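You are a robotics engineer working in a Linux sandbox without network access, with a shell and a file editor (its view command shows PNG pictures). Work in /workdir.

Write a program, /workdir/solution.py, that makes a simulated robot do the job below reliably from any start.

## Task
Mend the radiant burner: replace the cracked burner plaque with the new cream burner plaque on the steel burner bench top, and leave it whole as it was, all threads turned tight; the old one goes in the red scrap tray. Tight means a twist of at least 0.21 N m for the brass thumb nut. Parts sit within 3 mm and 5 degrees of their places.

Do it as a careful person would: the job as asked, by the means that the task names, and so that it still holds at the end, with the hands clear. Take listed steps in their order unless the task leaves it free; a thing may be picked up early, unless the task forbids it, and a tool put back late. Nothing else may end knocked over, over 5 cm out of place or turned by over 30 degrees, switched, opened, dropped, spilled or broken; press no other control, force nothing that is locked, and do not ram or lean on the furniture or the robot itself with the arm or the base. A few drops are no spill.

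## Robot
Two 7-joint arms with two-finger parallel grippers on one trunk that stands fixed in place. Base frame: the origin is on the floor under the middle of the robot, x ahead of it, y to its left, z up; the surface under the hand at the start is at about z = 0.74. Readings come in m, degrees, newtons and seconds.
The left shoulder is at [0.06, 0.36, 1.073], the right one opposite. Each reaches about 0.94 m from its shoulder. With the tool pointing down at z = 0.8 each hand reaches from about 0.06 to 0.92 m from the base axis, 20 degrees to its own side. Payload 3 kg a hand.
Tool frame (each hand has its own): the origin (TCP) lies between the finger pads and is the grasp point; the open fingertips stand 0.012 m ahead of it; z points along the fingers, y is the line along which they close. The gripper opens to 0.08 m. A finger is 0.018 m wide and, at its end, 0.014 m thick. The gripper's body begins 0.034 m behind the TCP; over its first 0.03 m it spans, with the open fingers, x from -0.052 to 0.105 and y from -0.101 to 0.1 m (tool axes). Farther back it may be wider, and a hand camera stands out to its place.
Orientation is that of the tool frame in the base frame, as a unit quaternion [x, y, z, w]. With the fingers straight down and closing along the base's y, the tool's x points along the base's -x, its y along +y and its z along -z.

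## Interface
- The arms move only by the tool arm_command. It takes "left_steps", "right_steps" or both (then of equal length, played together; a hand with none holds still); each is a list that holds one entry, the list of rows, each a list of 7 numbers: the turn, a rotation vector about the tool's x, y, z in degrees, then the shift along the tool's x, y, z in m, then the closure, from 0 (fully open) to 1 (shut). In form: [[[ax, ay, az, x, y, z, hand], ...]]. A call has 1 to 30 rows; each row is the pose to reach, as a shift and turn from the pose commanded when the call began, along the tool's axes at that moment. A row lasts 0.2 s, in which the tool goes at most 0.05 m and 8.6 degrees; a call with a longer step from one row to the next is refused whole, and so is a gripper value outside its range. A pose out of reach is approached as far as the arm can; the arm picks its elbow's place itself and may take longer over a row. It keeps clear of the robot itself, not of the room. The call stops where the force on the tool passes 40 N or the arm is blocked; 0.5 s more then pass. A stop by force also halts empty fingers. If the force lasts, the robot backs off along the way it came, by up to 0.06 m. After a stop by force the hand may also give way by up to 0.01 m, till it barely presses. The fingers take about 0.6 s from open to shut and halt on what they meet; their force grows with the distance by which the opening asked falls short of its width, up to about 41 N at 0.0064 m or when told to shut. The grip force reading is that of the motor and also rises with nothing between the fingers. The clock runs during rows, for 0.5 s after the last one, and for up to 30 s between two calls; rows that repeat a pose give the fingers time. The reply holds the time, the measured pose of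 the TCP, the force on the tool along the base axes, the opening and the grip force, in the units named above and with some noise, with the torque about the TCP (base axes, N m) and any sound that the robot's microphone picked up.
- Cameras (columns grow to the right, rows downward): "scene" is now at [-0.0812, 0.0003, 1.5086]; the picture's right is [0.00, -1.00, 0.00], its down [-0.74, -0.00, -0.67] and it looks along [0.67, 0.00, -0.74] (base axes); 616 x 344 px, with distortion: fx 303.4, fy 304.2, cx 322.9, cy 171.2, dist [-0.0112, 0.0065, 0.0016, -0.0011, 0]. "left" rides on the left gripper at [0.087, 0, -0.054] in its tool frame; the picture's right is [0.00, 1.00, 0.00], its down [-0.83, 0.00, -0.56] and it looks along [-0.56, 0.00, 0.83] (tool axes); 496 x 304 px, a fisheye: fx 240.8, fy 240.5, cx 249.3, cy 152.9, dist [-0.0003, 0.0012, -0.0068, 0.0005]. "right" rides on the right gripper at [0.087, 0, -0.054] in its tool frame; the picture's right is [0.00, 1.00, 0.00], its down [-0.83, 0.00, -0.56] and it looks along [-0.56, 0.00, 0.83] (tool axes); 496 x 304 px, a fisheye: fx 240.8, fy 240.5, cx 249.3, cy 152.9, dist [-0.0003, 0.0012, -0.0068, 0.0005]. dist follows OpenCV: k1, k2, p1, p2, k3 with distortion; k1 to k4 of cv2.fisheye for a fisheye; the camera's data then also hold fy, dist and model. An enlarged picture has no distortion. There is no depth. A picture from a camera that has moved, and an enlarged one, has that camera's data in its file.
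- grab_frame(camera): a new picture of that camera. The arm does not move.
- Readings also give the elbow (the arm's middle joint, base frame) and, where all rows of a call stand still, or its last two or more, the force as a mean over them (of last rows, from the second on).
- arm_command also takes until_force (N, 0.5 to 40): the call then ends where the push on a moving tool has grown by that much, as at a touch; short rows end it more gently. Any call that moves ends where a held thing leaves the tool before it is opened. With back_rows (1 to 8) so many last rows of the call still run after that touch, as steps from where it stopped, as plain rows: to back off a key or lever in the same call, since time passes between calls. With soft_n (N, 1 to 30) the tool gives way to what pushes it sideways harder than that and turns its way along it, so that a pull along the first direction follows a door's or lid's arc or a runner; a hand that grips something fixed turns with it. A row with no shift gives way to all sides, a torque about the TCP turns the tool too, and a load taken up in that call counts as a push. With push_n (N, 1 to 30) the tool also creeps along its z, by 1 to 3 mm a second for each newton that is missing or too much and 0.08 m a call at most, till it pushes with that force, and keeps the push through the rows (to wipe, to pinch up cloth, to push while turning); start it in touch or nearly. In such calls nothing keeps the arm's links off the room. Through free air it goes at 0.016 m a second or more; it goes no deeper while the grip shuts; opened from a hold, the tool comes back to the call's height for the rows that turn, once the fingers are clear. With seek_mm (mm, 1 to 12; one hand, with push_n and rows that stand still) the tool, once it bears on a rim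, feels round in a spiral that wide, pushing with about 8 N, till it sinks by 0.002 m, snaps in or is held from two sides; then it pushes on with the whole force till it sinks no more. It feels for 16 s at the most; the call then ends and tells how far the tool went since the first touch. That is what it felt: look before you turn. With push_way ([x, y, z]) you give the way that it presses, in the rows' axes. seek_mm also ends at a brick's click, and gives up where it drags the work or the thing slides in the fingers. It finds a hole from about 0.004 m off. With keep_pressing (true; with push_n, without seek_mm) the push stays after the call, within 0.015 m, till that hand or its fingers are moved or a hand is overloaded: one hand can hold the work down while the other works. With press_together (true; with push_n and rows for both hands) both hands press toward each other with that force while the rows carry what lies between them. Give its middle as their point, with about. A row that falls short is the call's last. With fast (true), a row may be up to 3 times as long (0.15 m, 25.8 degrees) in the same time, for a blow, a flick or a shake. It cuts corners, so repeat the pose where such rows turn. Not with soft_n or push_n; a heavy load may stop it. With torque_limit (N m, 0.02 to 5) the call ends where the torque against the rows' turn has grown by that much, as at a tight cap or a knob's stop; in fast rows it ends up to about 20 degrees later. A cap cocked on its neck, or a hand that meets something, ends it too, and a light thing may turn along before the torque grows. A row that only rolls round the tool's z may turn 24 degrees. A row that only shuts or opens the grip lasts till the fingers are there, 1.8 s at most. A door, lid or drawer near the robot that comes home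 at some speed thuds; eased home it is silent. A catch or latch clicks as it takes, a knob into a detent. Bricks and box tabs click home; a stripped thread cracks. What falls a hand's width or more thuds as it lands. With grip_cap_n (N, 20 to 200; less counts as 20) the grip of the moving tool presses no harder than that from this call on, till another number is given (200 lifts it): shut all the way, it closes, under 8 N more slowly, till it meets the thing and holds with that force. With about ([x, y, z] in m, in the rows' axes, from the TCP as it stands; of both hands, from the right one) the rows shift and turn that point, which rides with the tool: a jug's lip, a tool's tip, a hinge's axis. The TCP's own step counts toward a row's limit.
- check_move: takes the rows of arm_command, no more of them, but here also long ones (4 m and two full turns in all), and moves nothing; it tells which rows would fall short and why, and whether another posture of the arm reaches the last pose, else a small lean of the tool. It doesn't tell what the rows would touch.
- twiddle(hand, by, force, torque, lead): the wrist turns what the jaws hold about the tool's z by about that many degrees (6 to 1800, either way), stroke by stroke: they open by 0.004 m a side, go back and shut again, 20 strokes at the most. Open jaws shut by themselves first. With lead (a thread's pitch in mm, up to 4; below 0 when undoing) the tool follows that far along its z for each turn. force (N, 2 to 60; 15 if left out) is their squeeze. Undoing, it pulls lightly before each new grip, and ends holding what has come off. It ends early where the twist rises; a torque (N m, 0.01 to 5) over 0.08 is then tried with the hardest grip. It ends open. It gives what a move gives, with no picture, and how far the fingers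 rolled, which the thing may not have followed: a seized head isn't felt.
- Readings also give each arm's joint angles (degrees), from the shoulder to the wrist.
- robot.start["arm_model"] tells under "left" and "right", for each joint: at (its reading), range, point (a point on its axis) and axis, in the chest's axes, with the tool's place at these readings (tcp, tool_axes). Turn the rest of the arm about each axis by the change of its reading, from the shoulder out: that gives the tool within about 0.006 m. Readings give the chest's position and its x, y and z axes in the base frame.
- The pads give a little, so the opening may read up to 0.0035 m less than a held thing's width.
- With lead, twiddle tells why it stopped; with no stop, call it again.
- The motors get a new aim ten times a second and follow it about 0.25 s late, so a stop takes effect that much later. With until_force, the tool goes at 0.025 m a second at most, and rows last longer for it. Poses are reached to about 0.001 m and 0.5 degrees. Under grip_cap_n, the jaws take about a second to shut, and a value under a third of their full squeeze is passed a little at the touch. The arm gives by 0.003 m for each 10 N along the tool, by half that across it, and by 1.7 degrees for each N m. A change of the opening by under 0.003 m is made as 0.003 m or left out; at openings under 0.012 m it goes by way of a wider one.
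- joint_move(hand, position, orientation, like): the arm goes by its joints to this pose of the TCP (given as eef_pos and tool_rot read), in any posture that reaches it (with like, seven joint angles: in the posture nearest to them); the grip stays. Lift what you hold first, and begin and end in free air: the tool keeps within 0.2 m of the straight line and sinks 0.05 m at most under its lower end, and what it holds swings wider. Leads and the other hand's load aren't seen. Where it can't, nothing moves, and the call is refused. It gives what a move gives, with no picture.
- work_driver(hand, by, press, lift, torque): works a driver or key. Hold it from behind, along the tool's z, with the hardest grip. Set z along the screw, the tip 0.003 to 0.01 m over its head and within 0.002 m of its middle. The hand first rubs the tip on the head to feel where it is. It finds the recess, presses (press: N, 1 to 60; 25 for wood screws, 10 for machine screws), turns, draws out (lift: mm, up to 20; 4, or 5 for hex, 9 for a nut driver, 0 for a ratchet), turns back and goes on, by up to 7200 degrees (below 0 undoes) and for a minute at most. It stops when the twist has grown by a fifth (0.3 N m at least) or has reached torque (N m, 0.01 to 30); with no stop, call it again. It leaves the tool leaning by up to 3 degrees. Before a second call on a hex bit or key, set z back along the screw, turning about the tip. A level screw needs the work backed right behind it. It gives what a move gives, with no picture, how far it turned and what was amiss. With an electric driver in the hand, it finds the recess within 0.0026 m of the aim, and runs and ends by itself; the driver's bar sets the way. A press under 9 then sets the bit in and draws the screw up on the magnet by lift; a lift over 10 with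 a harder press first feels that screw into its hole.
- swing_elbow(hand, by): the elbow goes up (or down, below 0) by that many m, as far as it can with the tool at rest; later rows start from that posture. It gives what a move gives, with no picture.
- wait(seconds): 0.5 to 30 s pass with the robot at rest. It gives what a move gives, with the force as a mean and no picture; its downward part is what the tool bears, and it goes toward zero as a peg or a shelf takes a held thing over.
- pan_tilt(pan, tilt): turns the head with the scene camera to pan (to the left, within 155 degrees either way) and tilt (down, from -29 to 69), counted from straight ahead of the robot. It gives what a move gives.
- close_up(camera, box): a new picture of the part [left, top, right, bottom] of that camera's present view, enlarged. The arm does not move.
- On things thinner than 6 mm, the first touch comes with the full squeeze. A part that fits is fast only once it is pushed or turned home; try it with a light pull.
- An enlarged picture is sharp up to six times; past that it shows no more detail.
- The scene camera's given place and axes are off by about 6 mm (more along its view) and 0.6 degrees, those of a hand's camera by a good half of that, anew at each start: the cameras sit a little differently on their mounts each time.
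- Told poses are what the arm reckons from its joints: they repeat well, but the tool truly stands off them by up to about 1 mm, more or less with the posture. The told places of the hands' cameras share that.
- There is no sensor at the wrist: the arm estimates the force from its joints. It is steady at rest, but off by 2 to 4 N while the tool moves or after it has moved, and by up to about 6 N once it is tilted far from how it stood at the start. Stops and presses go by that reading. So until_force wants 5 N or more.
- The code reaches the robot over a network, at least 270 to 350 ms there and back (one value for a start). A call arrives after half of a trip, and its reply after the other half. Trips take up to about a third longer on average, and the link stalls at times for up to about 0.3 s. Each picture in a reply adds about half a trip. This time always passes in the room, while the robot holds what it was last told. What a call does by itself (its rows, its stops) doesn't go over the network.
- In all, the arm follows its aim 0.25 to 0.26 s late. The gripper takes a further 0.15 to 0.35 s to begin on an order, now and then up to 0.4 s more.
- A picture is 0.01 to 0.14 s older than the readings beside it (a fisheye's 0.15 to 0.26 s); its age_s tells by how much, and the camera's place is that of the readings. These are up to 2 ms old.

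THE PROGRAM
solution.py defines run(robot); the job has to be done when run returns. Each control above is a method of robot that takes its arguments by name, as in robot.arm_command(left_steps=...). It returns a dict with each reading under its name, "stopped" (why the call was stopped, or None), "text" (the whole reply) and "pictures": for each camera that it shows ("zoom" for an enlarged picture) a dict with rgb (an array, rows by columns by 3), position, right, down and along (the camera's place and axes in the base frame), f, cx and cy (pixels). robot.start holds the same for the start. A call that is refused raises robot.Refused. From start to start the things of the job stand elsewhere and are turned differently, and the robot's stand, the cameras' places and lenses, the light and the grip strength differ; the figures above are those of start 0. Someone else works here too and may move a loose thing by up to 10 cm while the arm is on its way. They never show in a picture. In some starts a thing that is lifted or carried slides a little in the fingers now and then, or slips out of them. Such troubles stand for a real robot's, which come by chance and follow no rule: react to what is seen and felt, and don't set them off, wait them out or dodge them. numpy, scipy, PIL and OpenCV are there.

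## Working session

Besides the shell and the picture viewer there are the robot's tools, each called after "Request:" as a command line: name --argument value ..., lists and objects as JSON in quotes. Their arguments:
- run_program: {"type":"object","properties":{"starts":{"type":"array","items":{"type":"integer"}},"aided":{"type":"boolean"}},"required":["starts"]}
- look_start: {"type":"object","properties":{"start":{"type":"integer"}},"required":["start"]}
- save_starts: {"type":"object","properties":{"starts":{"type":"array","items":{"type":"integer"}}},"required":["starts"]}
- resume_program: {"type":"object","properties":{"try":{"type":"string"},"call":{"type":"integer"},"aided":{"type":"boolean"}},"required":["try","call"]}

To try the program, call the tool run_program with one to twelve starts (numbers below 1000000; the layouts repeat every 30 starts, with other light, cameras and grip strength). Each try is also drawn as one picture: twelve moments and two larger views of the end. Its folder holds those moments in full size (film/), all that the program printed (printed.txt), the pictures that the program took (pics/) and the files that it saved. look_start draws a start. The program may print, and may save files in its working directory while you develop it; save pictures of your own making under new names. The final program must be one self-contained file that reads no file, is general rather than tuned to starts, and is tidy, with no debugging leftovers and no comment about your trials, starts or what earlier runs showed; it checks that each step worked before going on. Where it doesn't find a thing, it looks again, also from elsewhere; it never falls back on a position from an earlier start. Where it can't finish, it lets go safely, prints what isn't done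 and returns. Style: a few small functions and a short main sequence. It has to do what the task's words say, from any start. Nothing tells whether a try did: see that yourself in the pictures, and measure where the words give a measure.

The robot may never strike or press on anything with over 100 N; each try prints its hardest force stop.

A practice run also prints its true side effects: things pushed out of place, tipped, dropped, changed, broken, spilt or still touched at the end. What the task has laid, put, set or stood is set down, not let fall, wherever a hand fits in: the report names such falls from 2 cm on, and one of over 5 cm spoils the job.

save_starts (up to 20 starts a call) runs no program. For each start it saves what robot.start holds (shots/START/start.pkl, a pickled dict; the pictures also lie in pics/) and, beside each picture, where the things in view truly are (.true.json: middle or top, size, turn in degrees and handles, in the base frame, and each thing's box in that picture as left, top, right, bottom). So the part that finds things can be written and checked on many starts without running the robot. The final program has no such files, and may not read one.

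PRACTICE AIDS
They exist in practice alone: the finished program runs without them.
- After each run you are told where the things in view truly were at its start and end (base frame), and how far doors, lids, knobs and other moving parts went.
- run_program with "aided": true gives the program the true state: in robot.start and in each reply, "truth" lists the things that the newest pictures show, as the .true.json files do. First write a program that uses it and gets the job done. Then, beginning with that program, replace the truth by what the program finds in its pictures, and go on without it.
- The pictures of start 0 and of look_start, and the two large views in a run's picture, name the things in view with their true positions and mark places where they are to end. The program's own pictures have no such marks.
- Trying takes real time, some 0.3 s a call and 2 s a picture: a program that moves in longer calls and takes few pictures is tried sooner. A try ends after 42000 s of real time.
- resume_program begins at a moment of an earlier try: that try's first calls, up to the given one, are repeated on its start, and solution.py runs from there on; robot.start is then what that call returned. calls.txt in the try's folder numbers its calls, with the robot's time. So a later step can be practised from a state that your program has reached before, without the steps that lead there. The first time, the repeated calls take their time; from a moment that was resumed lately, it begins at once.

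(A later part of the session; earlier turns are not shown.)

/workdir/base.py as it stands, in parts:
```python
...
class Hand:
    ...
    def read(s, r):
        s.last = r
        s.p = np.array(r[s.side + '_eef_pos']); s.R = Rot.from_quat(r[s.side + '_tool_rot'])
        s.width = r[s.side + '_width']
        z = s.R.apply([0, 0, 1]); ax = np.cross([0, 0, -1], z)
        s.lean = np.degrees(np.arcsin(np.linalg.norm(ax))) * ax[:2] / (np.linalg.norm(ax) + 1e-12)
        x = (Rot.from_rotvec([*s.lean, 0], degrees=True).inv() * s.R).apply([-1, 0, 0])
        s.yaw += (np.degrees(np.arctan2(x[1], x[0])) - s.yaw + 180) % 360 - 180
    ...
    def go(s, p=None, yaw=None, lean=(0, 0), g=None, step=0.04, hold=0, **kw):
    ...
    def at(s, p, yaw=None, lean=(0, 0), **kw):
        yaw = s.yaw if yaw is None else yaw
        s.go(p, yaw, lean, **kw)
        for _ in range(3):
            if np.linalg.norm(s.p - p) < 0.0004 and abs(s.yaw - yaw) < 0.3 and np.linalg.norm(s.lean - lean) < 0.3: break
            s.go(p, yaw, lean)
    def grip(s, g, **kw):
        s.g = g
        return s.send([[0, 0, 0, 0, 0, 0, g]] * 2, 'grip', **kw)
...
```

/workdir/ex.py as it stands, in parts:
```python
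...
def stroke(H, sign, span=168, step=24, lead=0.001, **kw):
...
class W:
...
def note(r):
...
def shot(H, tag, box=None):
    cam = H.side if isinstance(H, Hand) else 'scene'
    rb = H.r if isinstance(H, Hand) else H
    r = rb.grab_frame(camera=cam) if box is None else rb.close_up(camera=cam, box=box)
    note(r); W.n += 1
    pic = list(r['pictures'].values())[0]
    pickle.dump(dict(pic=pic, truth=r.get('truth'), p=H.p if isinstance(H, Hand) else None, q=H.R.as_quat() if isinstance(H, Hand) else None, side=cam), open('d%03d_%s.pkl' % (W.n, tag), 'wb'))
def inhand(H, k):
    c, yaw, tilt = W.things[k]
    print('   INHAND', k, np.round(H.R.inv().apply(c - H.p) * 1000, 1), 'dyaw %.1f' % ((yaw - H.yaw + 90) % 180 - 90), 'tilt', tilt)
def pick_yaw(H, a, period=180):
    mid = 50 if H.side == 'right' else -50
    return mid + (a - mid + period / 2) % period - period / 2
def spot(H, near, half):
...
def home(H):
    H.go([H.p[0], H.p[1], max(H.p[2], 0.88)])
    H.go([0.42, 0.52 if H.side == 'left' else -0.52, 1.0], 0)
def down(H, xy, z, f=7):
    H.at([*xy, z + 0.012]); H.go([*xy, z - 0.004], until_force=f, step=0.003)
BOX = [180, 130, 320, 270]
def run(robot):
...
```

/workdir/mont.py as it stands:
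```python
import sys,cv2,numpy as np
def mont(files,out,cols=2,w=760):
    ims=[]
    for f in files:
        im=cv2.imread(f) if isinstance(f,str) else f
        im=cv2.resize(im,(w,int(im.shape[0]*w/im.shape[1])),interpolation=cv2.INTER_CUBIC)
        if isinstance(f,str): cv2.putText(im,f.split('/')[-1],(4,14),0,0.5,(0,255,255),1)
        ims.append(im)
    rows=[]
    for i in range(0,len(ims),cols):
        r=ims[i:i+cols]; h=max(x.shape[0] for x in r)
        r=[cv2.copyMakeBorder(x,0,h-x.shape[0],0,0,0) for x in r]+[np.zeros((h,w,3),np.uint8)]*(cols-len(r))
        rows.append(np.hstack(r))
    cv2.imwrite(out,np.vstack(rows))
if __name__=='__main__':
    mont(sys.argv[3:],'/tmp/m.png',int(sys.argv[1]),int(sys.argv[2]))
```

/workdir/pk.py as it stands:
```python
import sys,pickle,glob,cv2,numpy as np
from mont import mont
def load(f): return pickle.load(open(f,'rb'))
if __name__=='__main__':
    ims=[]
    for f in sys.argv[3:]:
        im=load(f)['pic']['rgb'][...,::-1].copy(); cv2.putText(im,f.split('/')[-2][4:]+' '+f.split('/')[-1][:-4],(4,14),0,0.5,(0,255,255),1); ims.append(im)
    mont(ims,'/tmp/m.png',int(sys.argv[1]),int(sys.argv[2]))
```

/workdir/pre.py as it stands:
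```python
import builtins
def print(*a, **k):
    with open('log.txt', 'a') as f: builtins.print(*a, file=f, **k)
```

View /tmp/m.png

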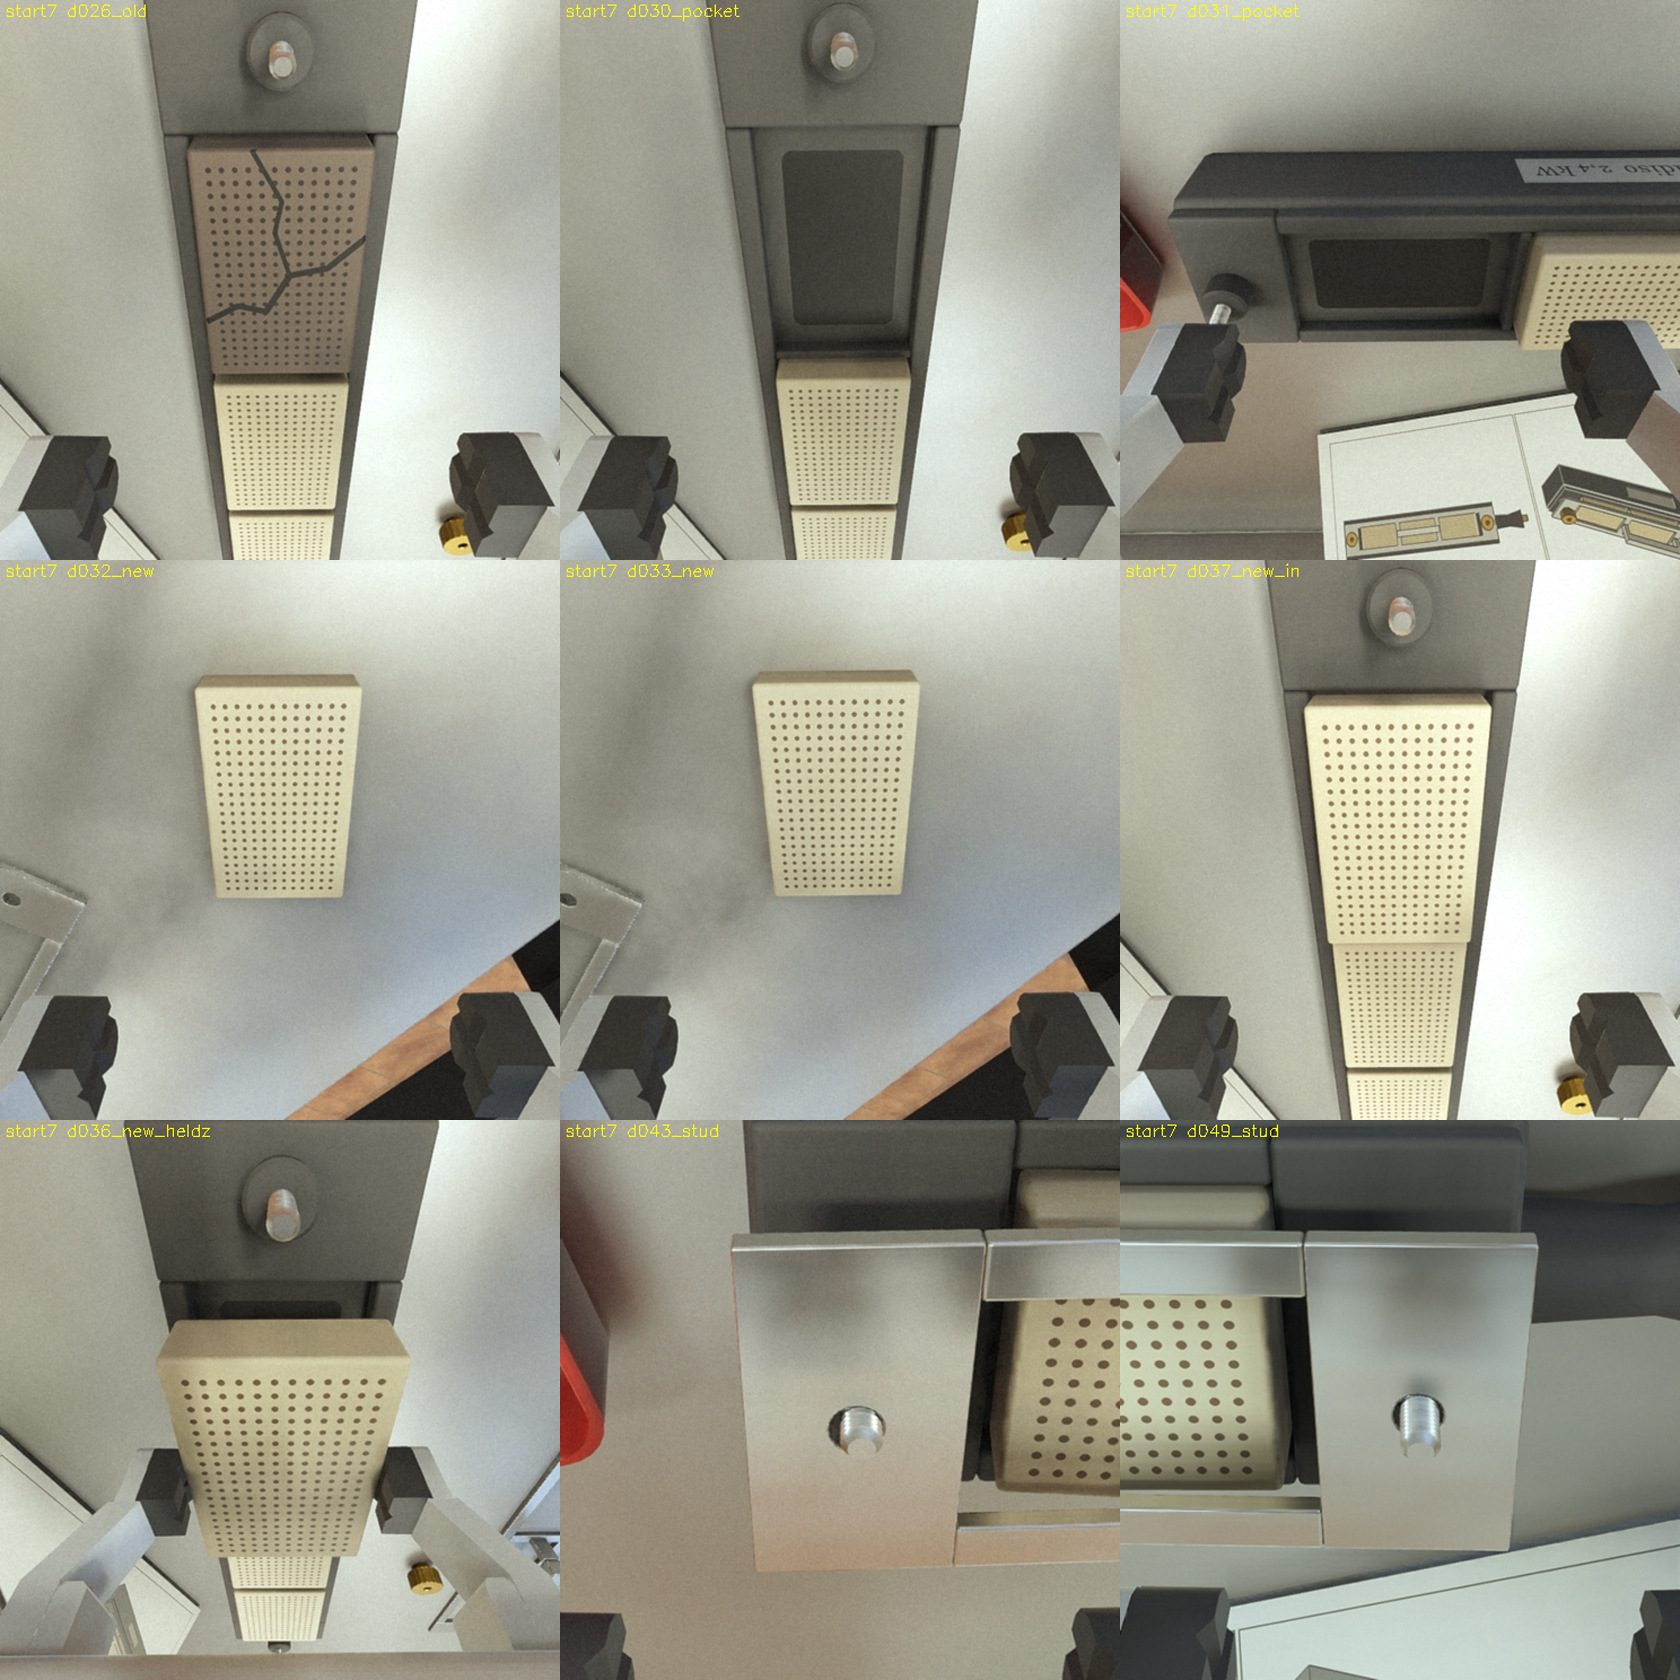

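```bash
cd /workdir; D=runs/015_start7; E=runs/015_start14; F=runs/015_start2;  python3 pk.py 4 420 $D/d003* $D/d006* $D/d007* $D/d008* $E/d012* $E/d014* $E/d016* $E/d018* $F/d004* $F/d045* $F/d047* $F/d054*; cp /tmp/m.png /tmp/m1.png; python3 pk.py 3 560 $D/d023* $D/d024* $D/d025* $E/d023* $E/d024* $E/d025* $F/d023* $F/d024* $F/d025* $D/d041* $E/d029* $F/d028*; grep -B3 -A3 -E "0.798 *\] " $D/log.txt | cut -c1-170 | tail -12
```

```text
 357.9 r go [ 0.725 -0.004  0.814] 90  -> [ 0.7251 -0.0043  0.8137] yaw 90.2 lean [0.1 0.2] w 0.0534 ff 48 F [1.2, 0.0, -0.8] Tz -0.15 J [23, 56, 7, 70, -7, 54, -59]
 359.0 r go [ 0.725 -0.004  0.814] 90  -> [ 0.7243 -0.0043  0.8141] yaw 90.2 lean [ 0.1 -0.2] w 0.0534 ff 48 F [1.1, 1.1, -1.9] Tz -0.12 J [23, 56, 7, 71, -8, 53, -58]
 360.1 r go [ 0.725 -0.004  0.814] 90  -> [ 0.7253 -0.0037  0.8143] yaw 90.2 lean [-0.3 -0.2] w 0.0534 ff 48 F [1.0, 0.3, -1.5] Tz -0.15 J [23, 56, 7, 70, -8, 54, -58]
 361.9 r go [ 0.725 -0.004  0.798] 90 {'until_force': 7} -> [ 0.7259 -0.0033  0.8087] yaw 90.2 lean [ 0.2 -0.1] w 0.0534 ff 48 F [1.4, -0.3, 0.2] Tz -0.15 J [23, 57, 7, 7
        | stopped in row 5 (right hand): the force on the tool changed by as much as was asked; the commanded pose now lies on the row's line, as far along as the tool go
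 363.6 r grip  -> [ 0.7251 -0.003   0.8088] yaw 90.2 lean [ 0.2 -0.1] w 0.0722 ff 0 F [1.5, 0.1, 0.5] Tz -0.17 J [23, 57, 7, 70, -8, 53, -58]
 364.8 r go [ 0.725 -0.004  0.88 ] 90  -> [ 0.7248 -0.0042  0.8795] yaw 90.2 lean [-0.3 -0. ] w 0.0722 ff 0 F [2.3, 0.4, 0.1] Tz -0.10 J [23, 50, 8, 71, -7, 60, -58]
```

View /tmp/m1.png

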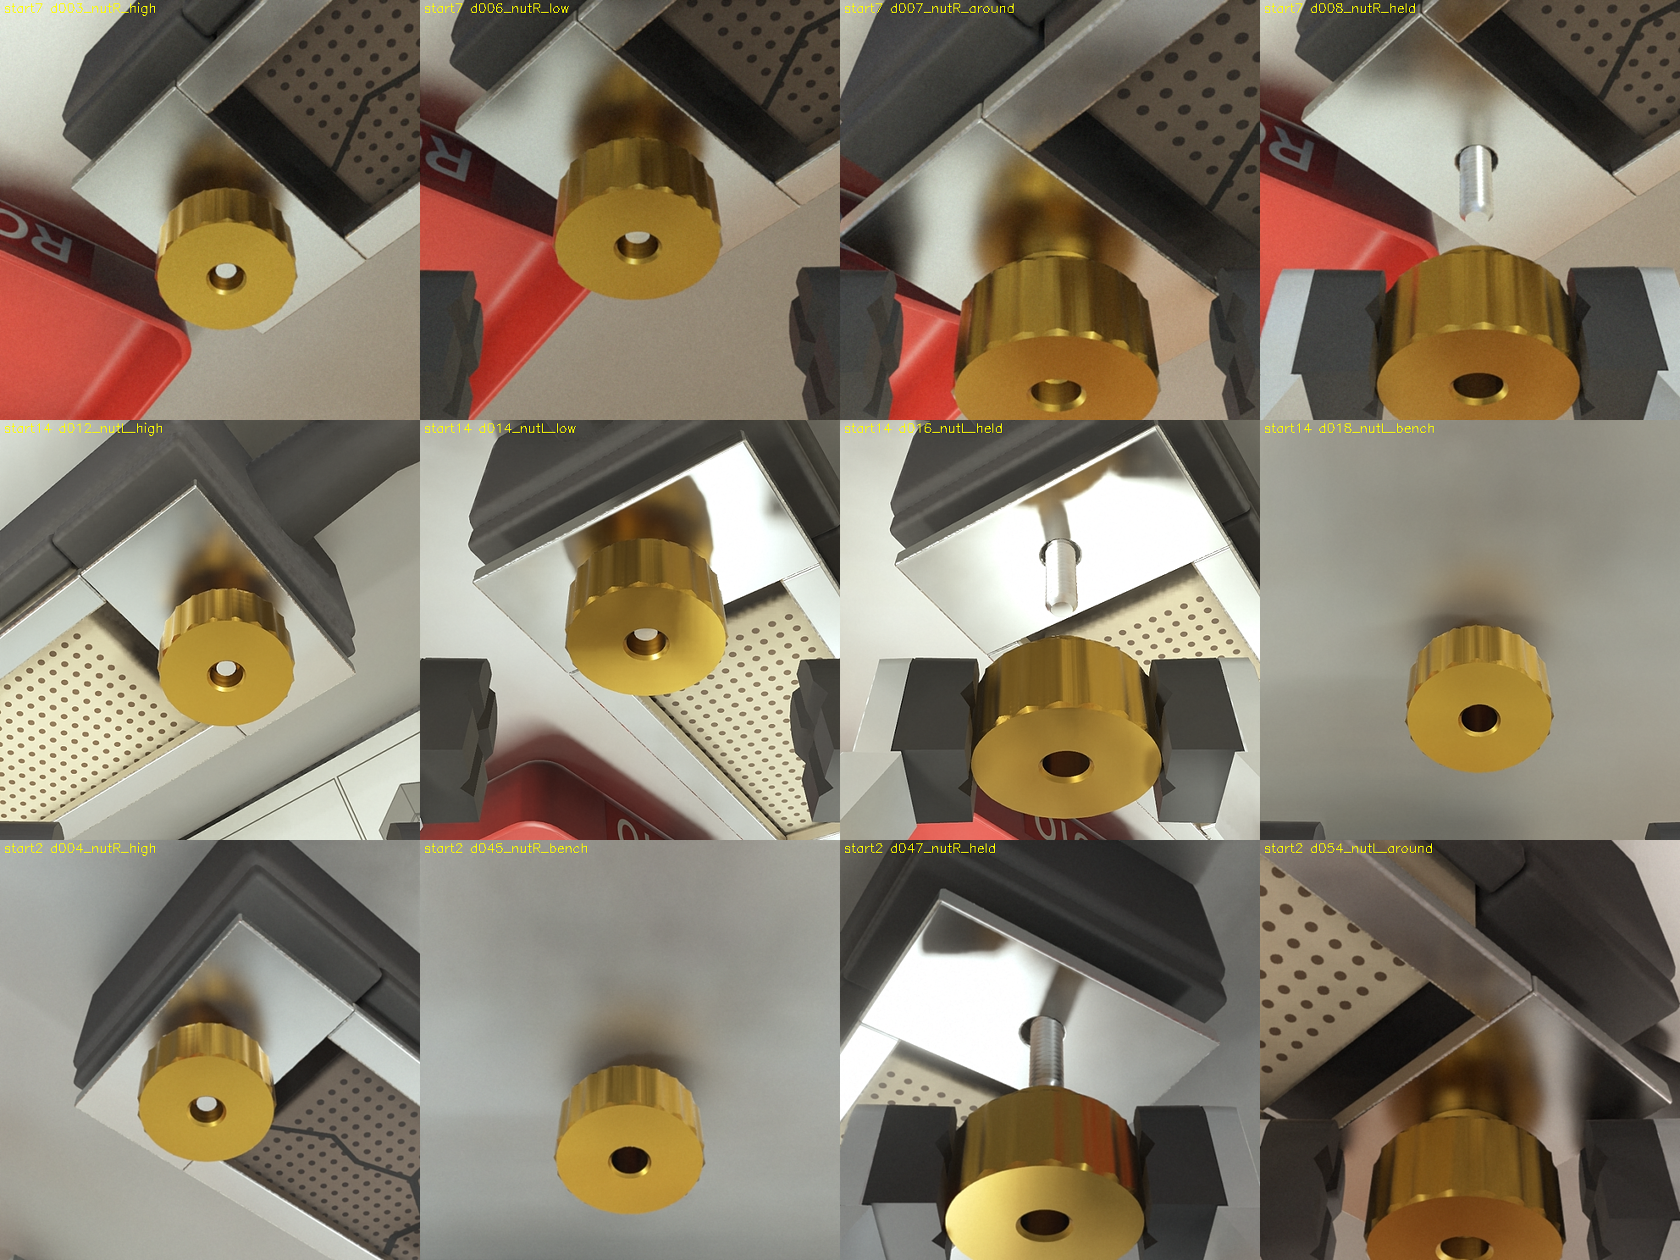

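View /tmp/m.png

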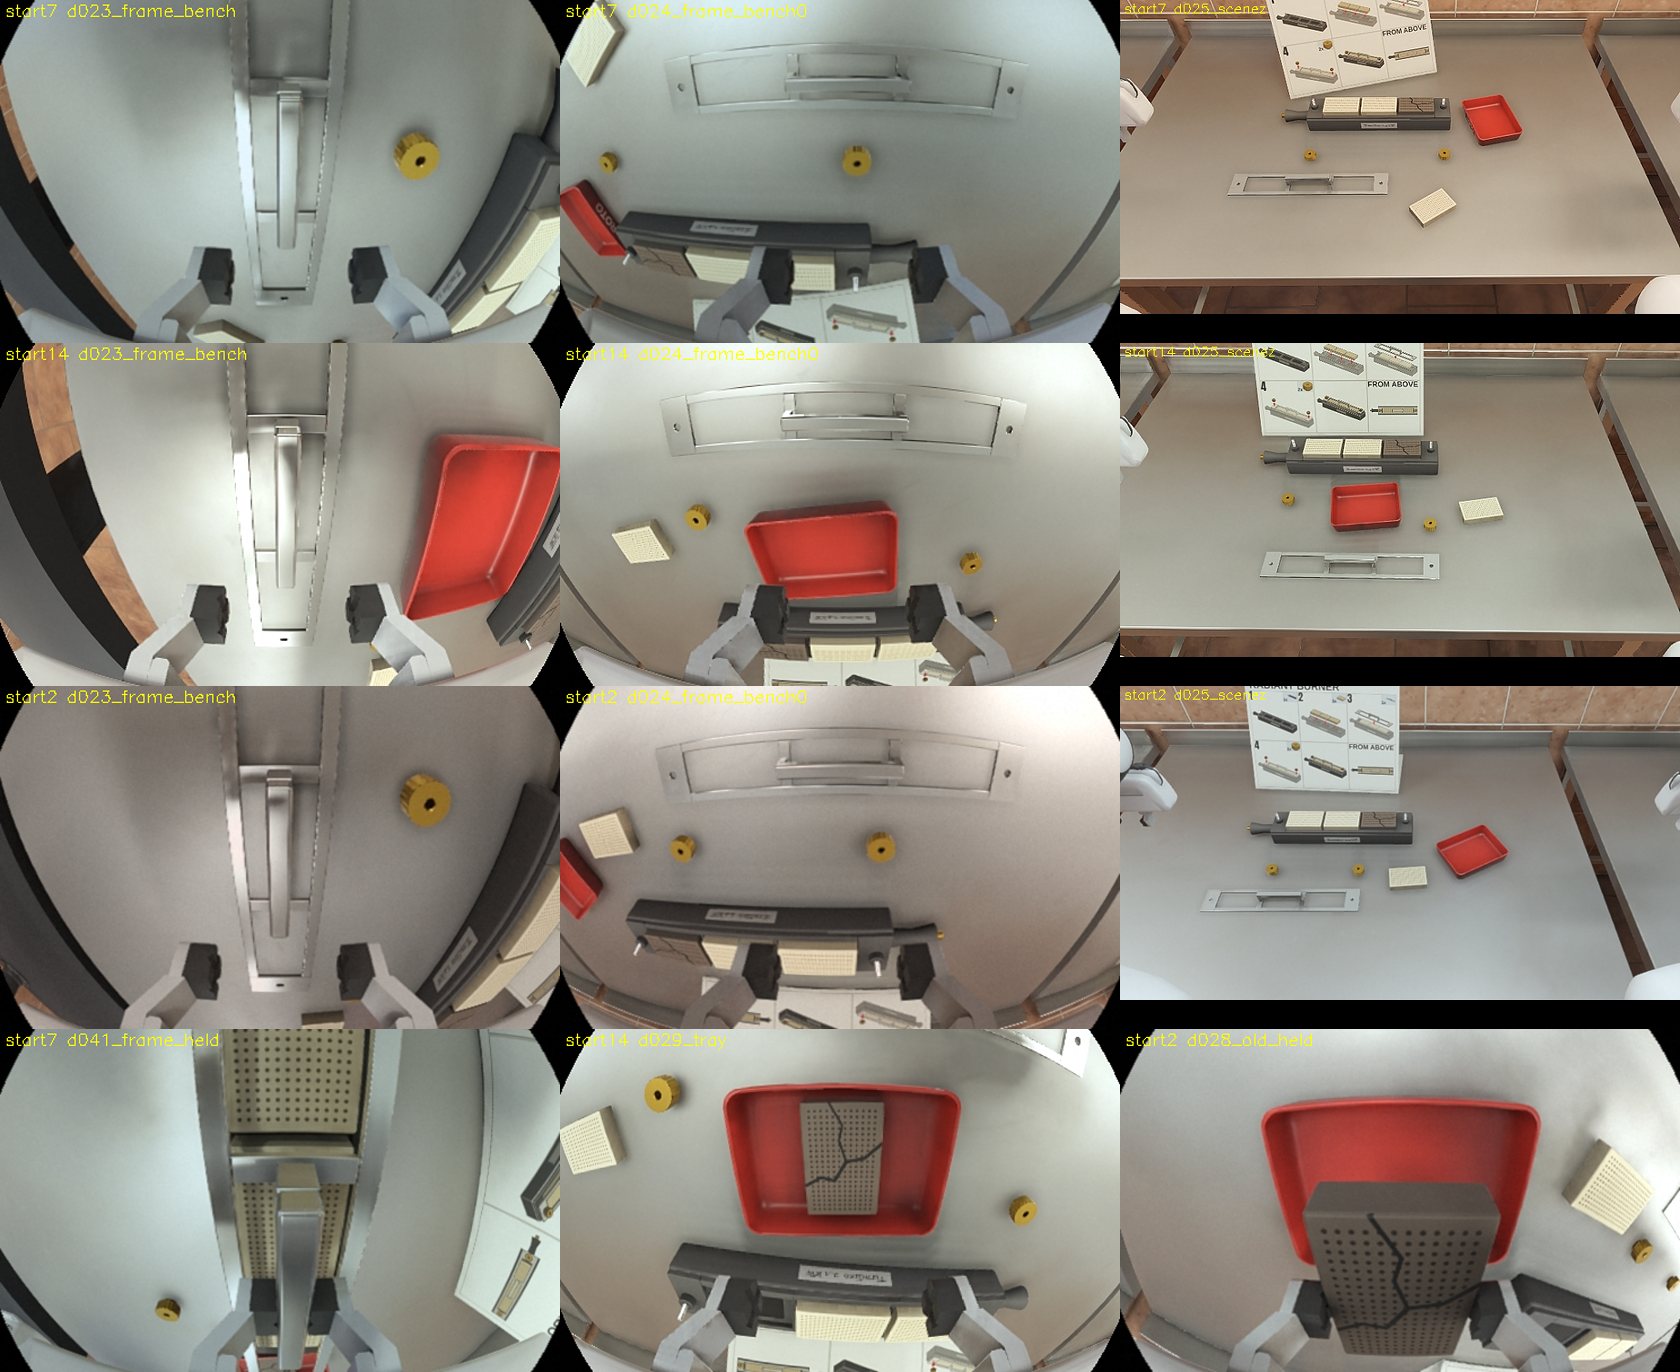

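```bash
cd /workdir; python3 - <<'E'
s=open('ex.py').read()
s=s[:s.index("BOX = [180")]+'''
def aim(H, pt, half):
    p0 = H.r.start['pictures'][H.side]
    R0 = Rot.from_quat(H.r.start[H.side + '_tool_rot'])
    v = R0.apply(H.R.inv().apply(np.array(pt) - H.p)) + H.r.start[H.side + '_eef_pos'] - p0['position']
    c = np.array([v @ p0['right'], v @ p0['down'], v @ p0['along']])
    rr = np.hypot(*c[:2]); px = c[:2] / rr * np.arctan2(rr, c[2]) * p0['f'] + [p0['cx'], p0['cy']]
    h = half / np.linalg.norm(c) * p0['f']
    hh, ww = p0['rgb'].shape[:2]
    return [int(max(0, px[0] - h)), int(max(0, px[1] - h)), int(min(ww, px[0] + h)), int(min(hh, px[1] + h))]
def watch(H):
    send = H.send
    H.held = None
    def f(*a, **k):
        r = send(*a, **k); note(r)
        if H.held: inhand(H, H.held)
        return r
    H.send = f
def run(robot):
    R = Hand(robot, 'right'); L = Hand(robot, 'left')
    home(R); home(L)
    robot.pan_tilt(pan=0, tilt=49)
    r = robot.grab_frame(camera='scene')
    c = [t['centre'] for t in r['truth'] if 'frame' in t['name']][0]
    W.things['bx'], W.things['by'] = c[:2]
    shot(robot, 'scene'); shot(robot, 'scenez', [130, 70, 490, 270])
    T = W.things
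    watch(R); watch(L)
    stud = {}
    for H, k, y0 in ((R, 'nutR', -45), (L, 'nutL', -123)):
        c = T[k][0]; stud[k] = c.copy()
        for dx, dy, z, yaw in ((-0.01, 0.05, 0.89, 0), (-0.01, -0.05, 0.89, 0), (0, 0, 0.90, y0 + 168), (0, 0, 0.90, y0), (0, 0, 0.845, y0 + 84), (0, 0, 0.845, y0 + 168), (0, 0, 0.845, y0)):
            H.go([c[0] + dx, c[1] + dy, z], yaw, g=0.3, hold=1); shot(H, k + '_cal', aim(H, c + [0, 0, 0.009], 0.03))
        H.at([c[0], c[1], 0.817]); shot(H, k + '_around', aim(H, c, 0.026))
        for i in range(14): stroke(H, -1)
        H.grip(1); H.held = k
        H.go(H.p + [0, 0, 0.022], until_force=8, step=0.004)
        shot(H, k + '_held', aim(H, T[k][0], 0.026))
        xy = spot(H, c, 0)
        H.go([*xy, H.p[2]], 0)
        H.at([*xy, 0.77]); shot(H, k + '_held', aim(H, H.p - [0, 0, 0.006], 0.026))
        down(H, xy, 0.755); H.held = None; H.grip(0.4); H.go([*xy, 0.80]); shot(H, k + '_bench', aim(H, T[k][0], 0.03))
        home(H)
    c = T['frame'][0]
    L.go([c[0], c[1], 0.9], -90); shot(L, 'frame_on'); L.at([c[0], c[1], 0.824]); L.grip(1); L.held = 'frame'; shot(L, 'frame_held', aim(L, L.p + [0, 0.047, -0.015], 0.04))
    L.go([c[0], c[1], 0.85], step=0.005); shot(L, 'frame_held', aim(L, L.p + [0, 0.047, -0.015], 0.04))
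    xy = spot(L, c, 0.18)
    L.go([*xy, 0.85]); L.go([*xy, 0.79]); shot(L, 'frame_held', aim(L, L.p + [0, 0.047, -0.015], 0.04))
    down(L, xy, 0.766); L.held = None; L.grip(0.4); L.go([*xy, 0.83])
    L.go([xy[0], xy[1], 0.92], 0); shot(L, 'frame_bench0')
    for sg in (-1, 1): shot(L, 'frame_end', aim(L, [xy[0], xy[1] + sg * 0.14, 0.744], 0.06))
    home(L)
    shot(robot, 'scenez', [130, 70, 490, 270])
    c = T['old'][0].copy(); pocket = c.copy()
    R.go([c[0], c[1], 0.88], 90, g=0.1); shot(R, 'old', aim(R, c, 0.06)); shot(R, 'mid', aim(R, c + [0, 0.094, 0.009], 0.055))
    R.at([c[0], c[1], 0.82]); R.go([c[0], c[1], 0.802], until_force=7, step=0.004); R.grip(1); R.held = 'old'
    R.go([c[0], c[1], 0.82], step=0.004); R.go([c[0], c[1], 0.85]); shot(R, 'old_held', aim(R, R.p + [0, -0.015, -0.004], 0.05))
    t, ty, _ = T['tray']
    R.go([t[0], t[1], 0.85], pick_yaw(R, ty + 90)); shot(R, 'old_tray')
    t, ty, _ = T['tray']
    R.go([t[0], t[1], 0.85], pick_yaw(R, ty + 90))
    down(R, t[:2], 0.766); R.held = None; R.grip(0.2); R.go([t[0], t[1], 0.88]); shot(R, 'tray')
    for i in range(2):
        n, ny, _ = T['new']
        R.go([n[0], n[1], 0.88 - 0.04 * i], pick_yaw(R, ny)); shot(R, 'new', aim(R, n, 0.14 - 0.08 * i))
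    n, ny, _ = T['new']
    R.at([n[0], n[1], 0.785]); R.go([n[0], n[1], 0.762], until_force=7, step=0.004); R.grip(1); R.held = 'new'
    R.go([n[0], n[1], 0.85])
    R.go([c[0], c[1], 0.85], 90); R.at([c[0], c[1], 0.825]); shot(R, 'new_held', aim(R, R.p + [0, -0.015, -0.004], 0.05))
    down(R, c[:2], 0.802); shot(R, 'new_held', aim(R, R.p + [0, -0.015, -0.004], 0.05))
    if R.p[2] > 0.804: R.send([[0, 0, 0, 0, 0, 0, 1]] * 3, 'seek', push_n=6, seek_mm=3); shot(R, 'new_held', aim(R, R.p + [0, -0.015, -0.004], 0.05))
    R.held = None; R.grip(0.1); R.go([c[0], c[1], 0.88]); shot(R, 'new_in', aim(R, c, 0.06))
    home(R)
    shot(robot, 'scenez', [130, 70, 490, 270])
    f, fy, _ = T['frame']
    L.go([f[0], f[1], 0.92], 0); shot(L, 'frame_bench0'); f, fy, _ = T['frame']
    L.go([f[0], f[1], 0.82], pick_yaw(L, fy))
    L.at([f[0], f[1], 0.766], pick_yaw(L, fy)); L.grip(1); L.held = 'frame'; L.go([f[0], f[1], 0.855])
    m = (stud['nutL'] + stud['nutR']) / 2
    L.go([m[0], m[1], 0.855], -90); L.at([m[0], m[1], 0.848]); shot(L, 'frame_held', aim(L, L.p + [0, 0.047, -0.015], 0.04))
    L.go([m[0], m[1], 0.820], until_force=7, step=0.003); L.held = None; L.grip(0.4); L.go([m[0], m[1], 0.9]); shot(L, 'frame_on'); print(T['frame'])
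    home(L)
    for H, k, y0 in ((R, 'nutR', 123), (L, 'nutL', 45)):
        c = stud[k]
        H.go([c[0], c[1], 0.86], 0, g=0.4); shot(H, 'stud', aim(H, c, 0.04))
        for i in range(2):
            n = T[k][0]
            H.go([n[0], n[1], 0.86 - 0.06 * i], 0); shot(H, k + '_bench', aim(H, n, 0.12 - 0.09 * i))
        n = T[k][0]
        H.at([n[0], n[1], 0.755]); H.grip(1); H.held = k; H.go([n[0], n[1], 0.845])
        H.go([c[0], c[1], 0.845], y0); H.at([c[0], c[1], 0.837]); shot(H, k + '_held', aim(H, H.p - [0, 0, 0.006], 0.026))
        H.go([c[0], c[1], 0.819], until_force=6, step=0.003)
        H.held = None
        H.grip(0.4); shot(H, k + '_onstud', aim(H, H.p - [0, 0, 0.006], 0.026)); H.go([c[0], c[1], 0.86])
        home(H)
'''
open('ex.py','w').write(s)
E
cat pre.py base.py ex.py > solution.py
```

```text
(no output)
```

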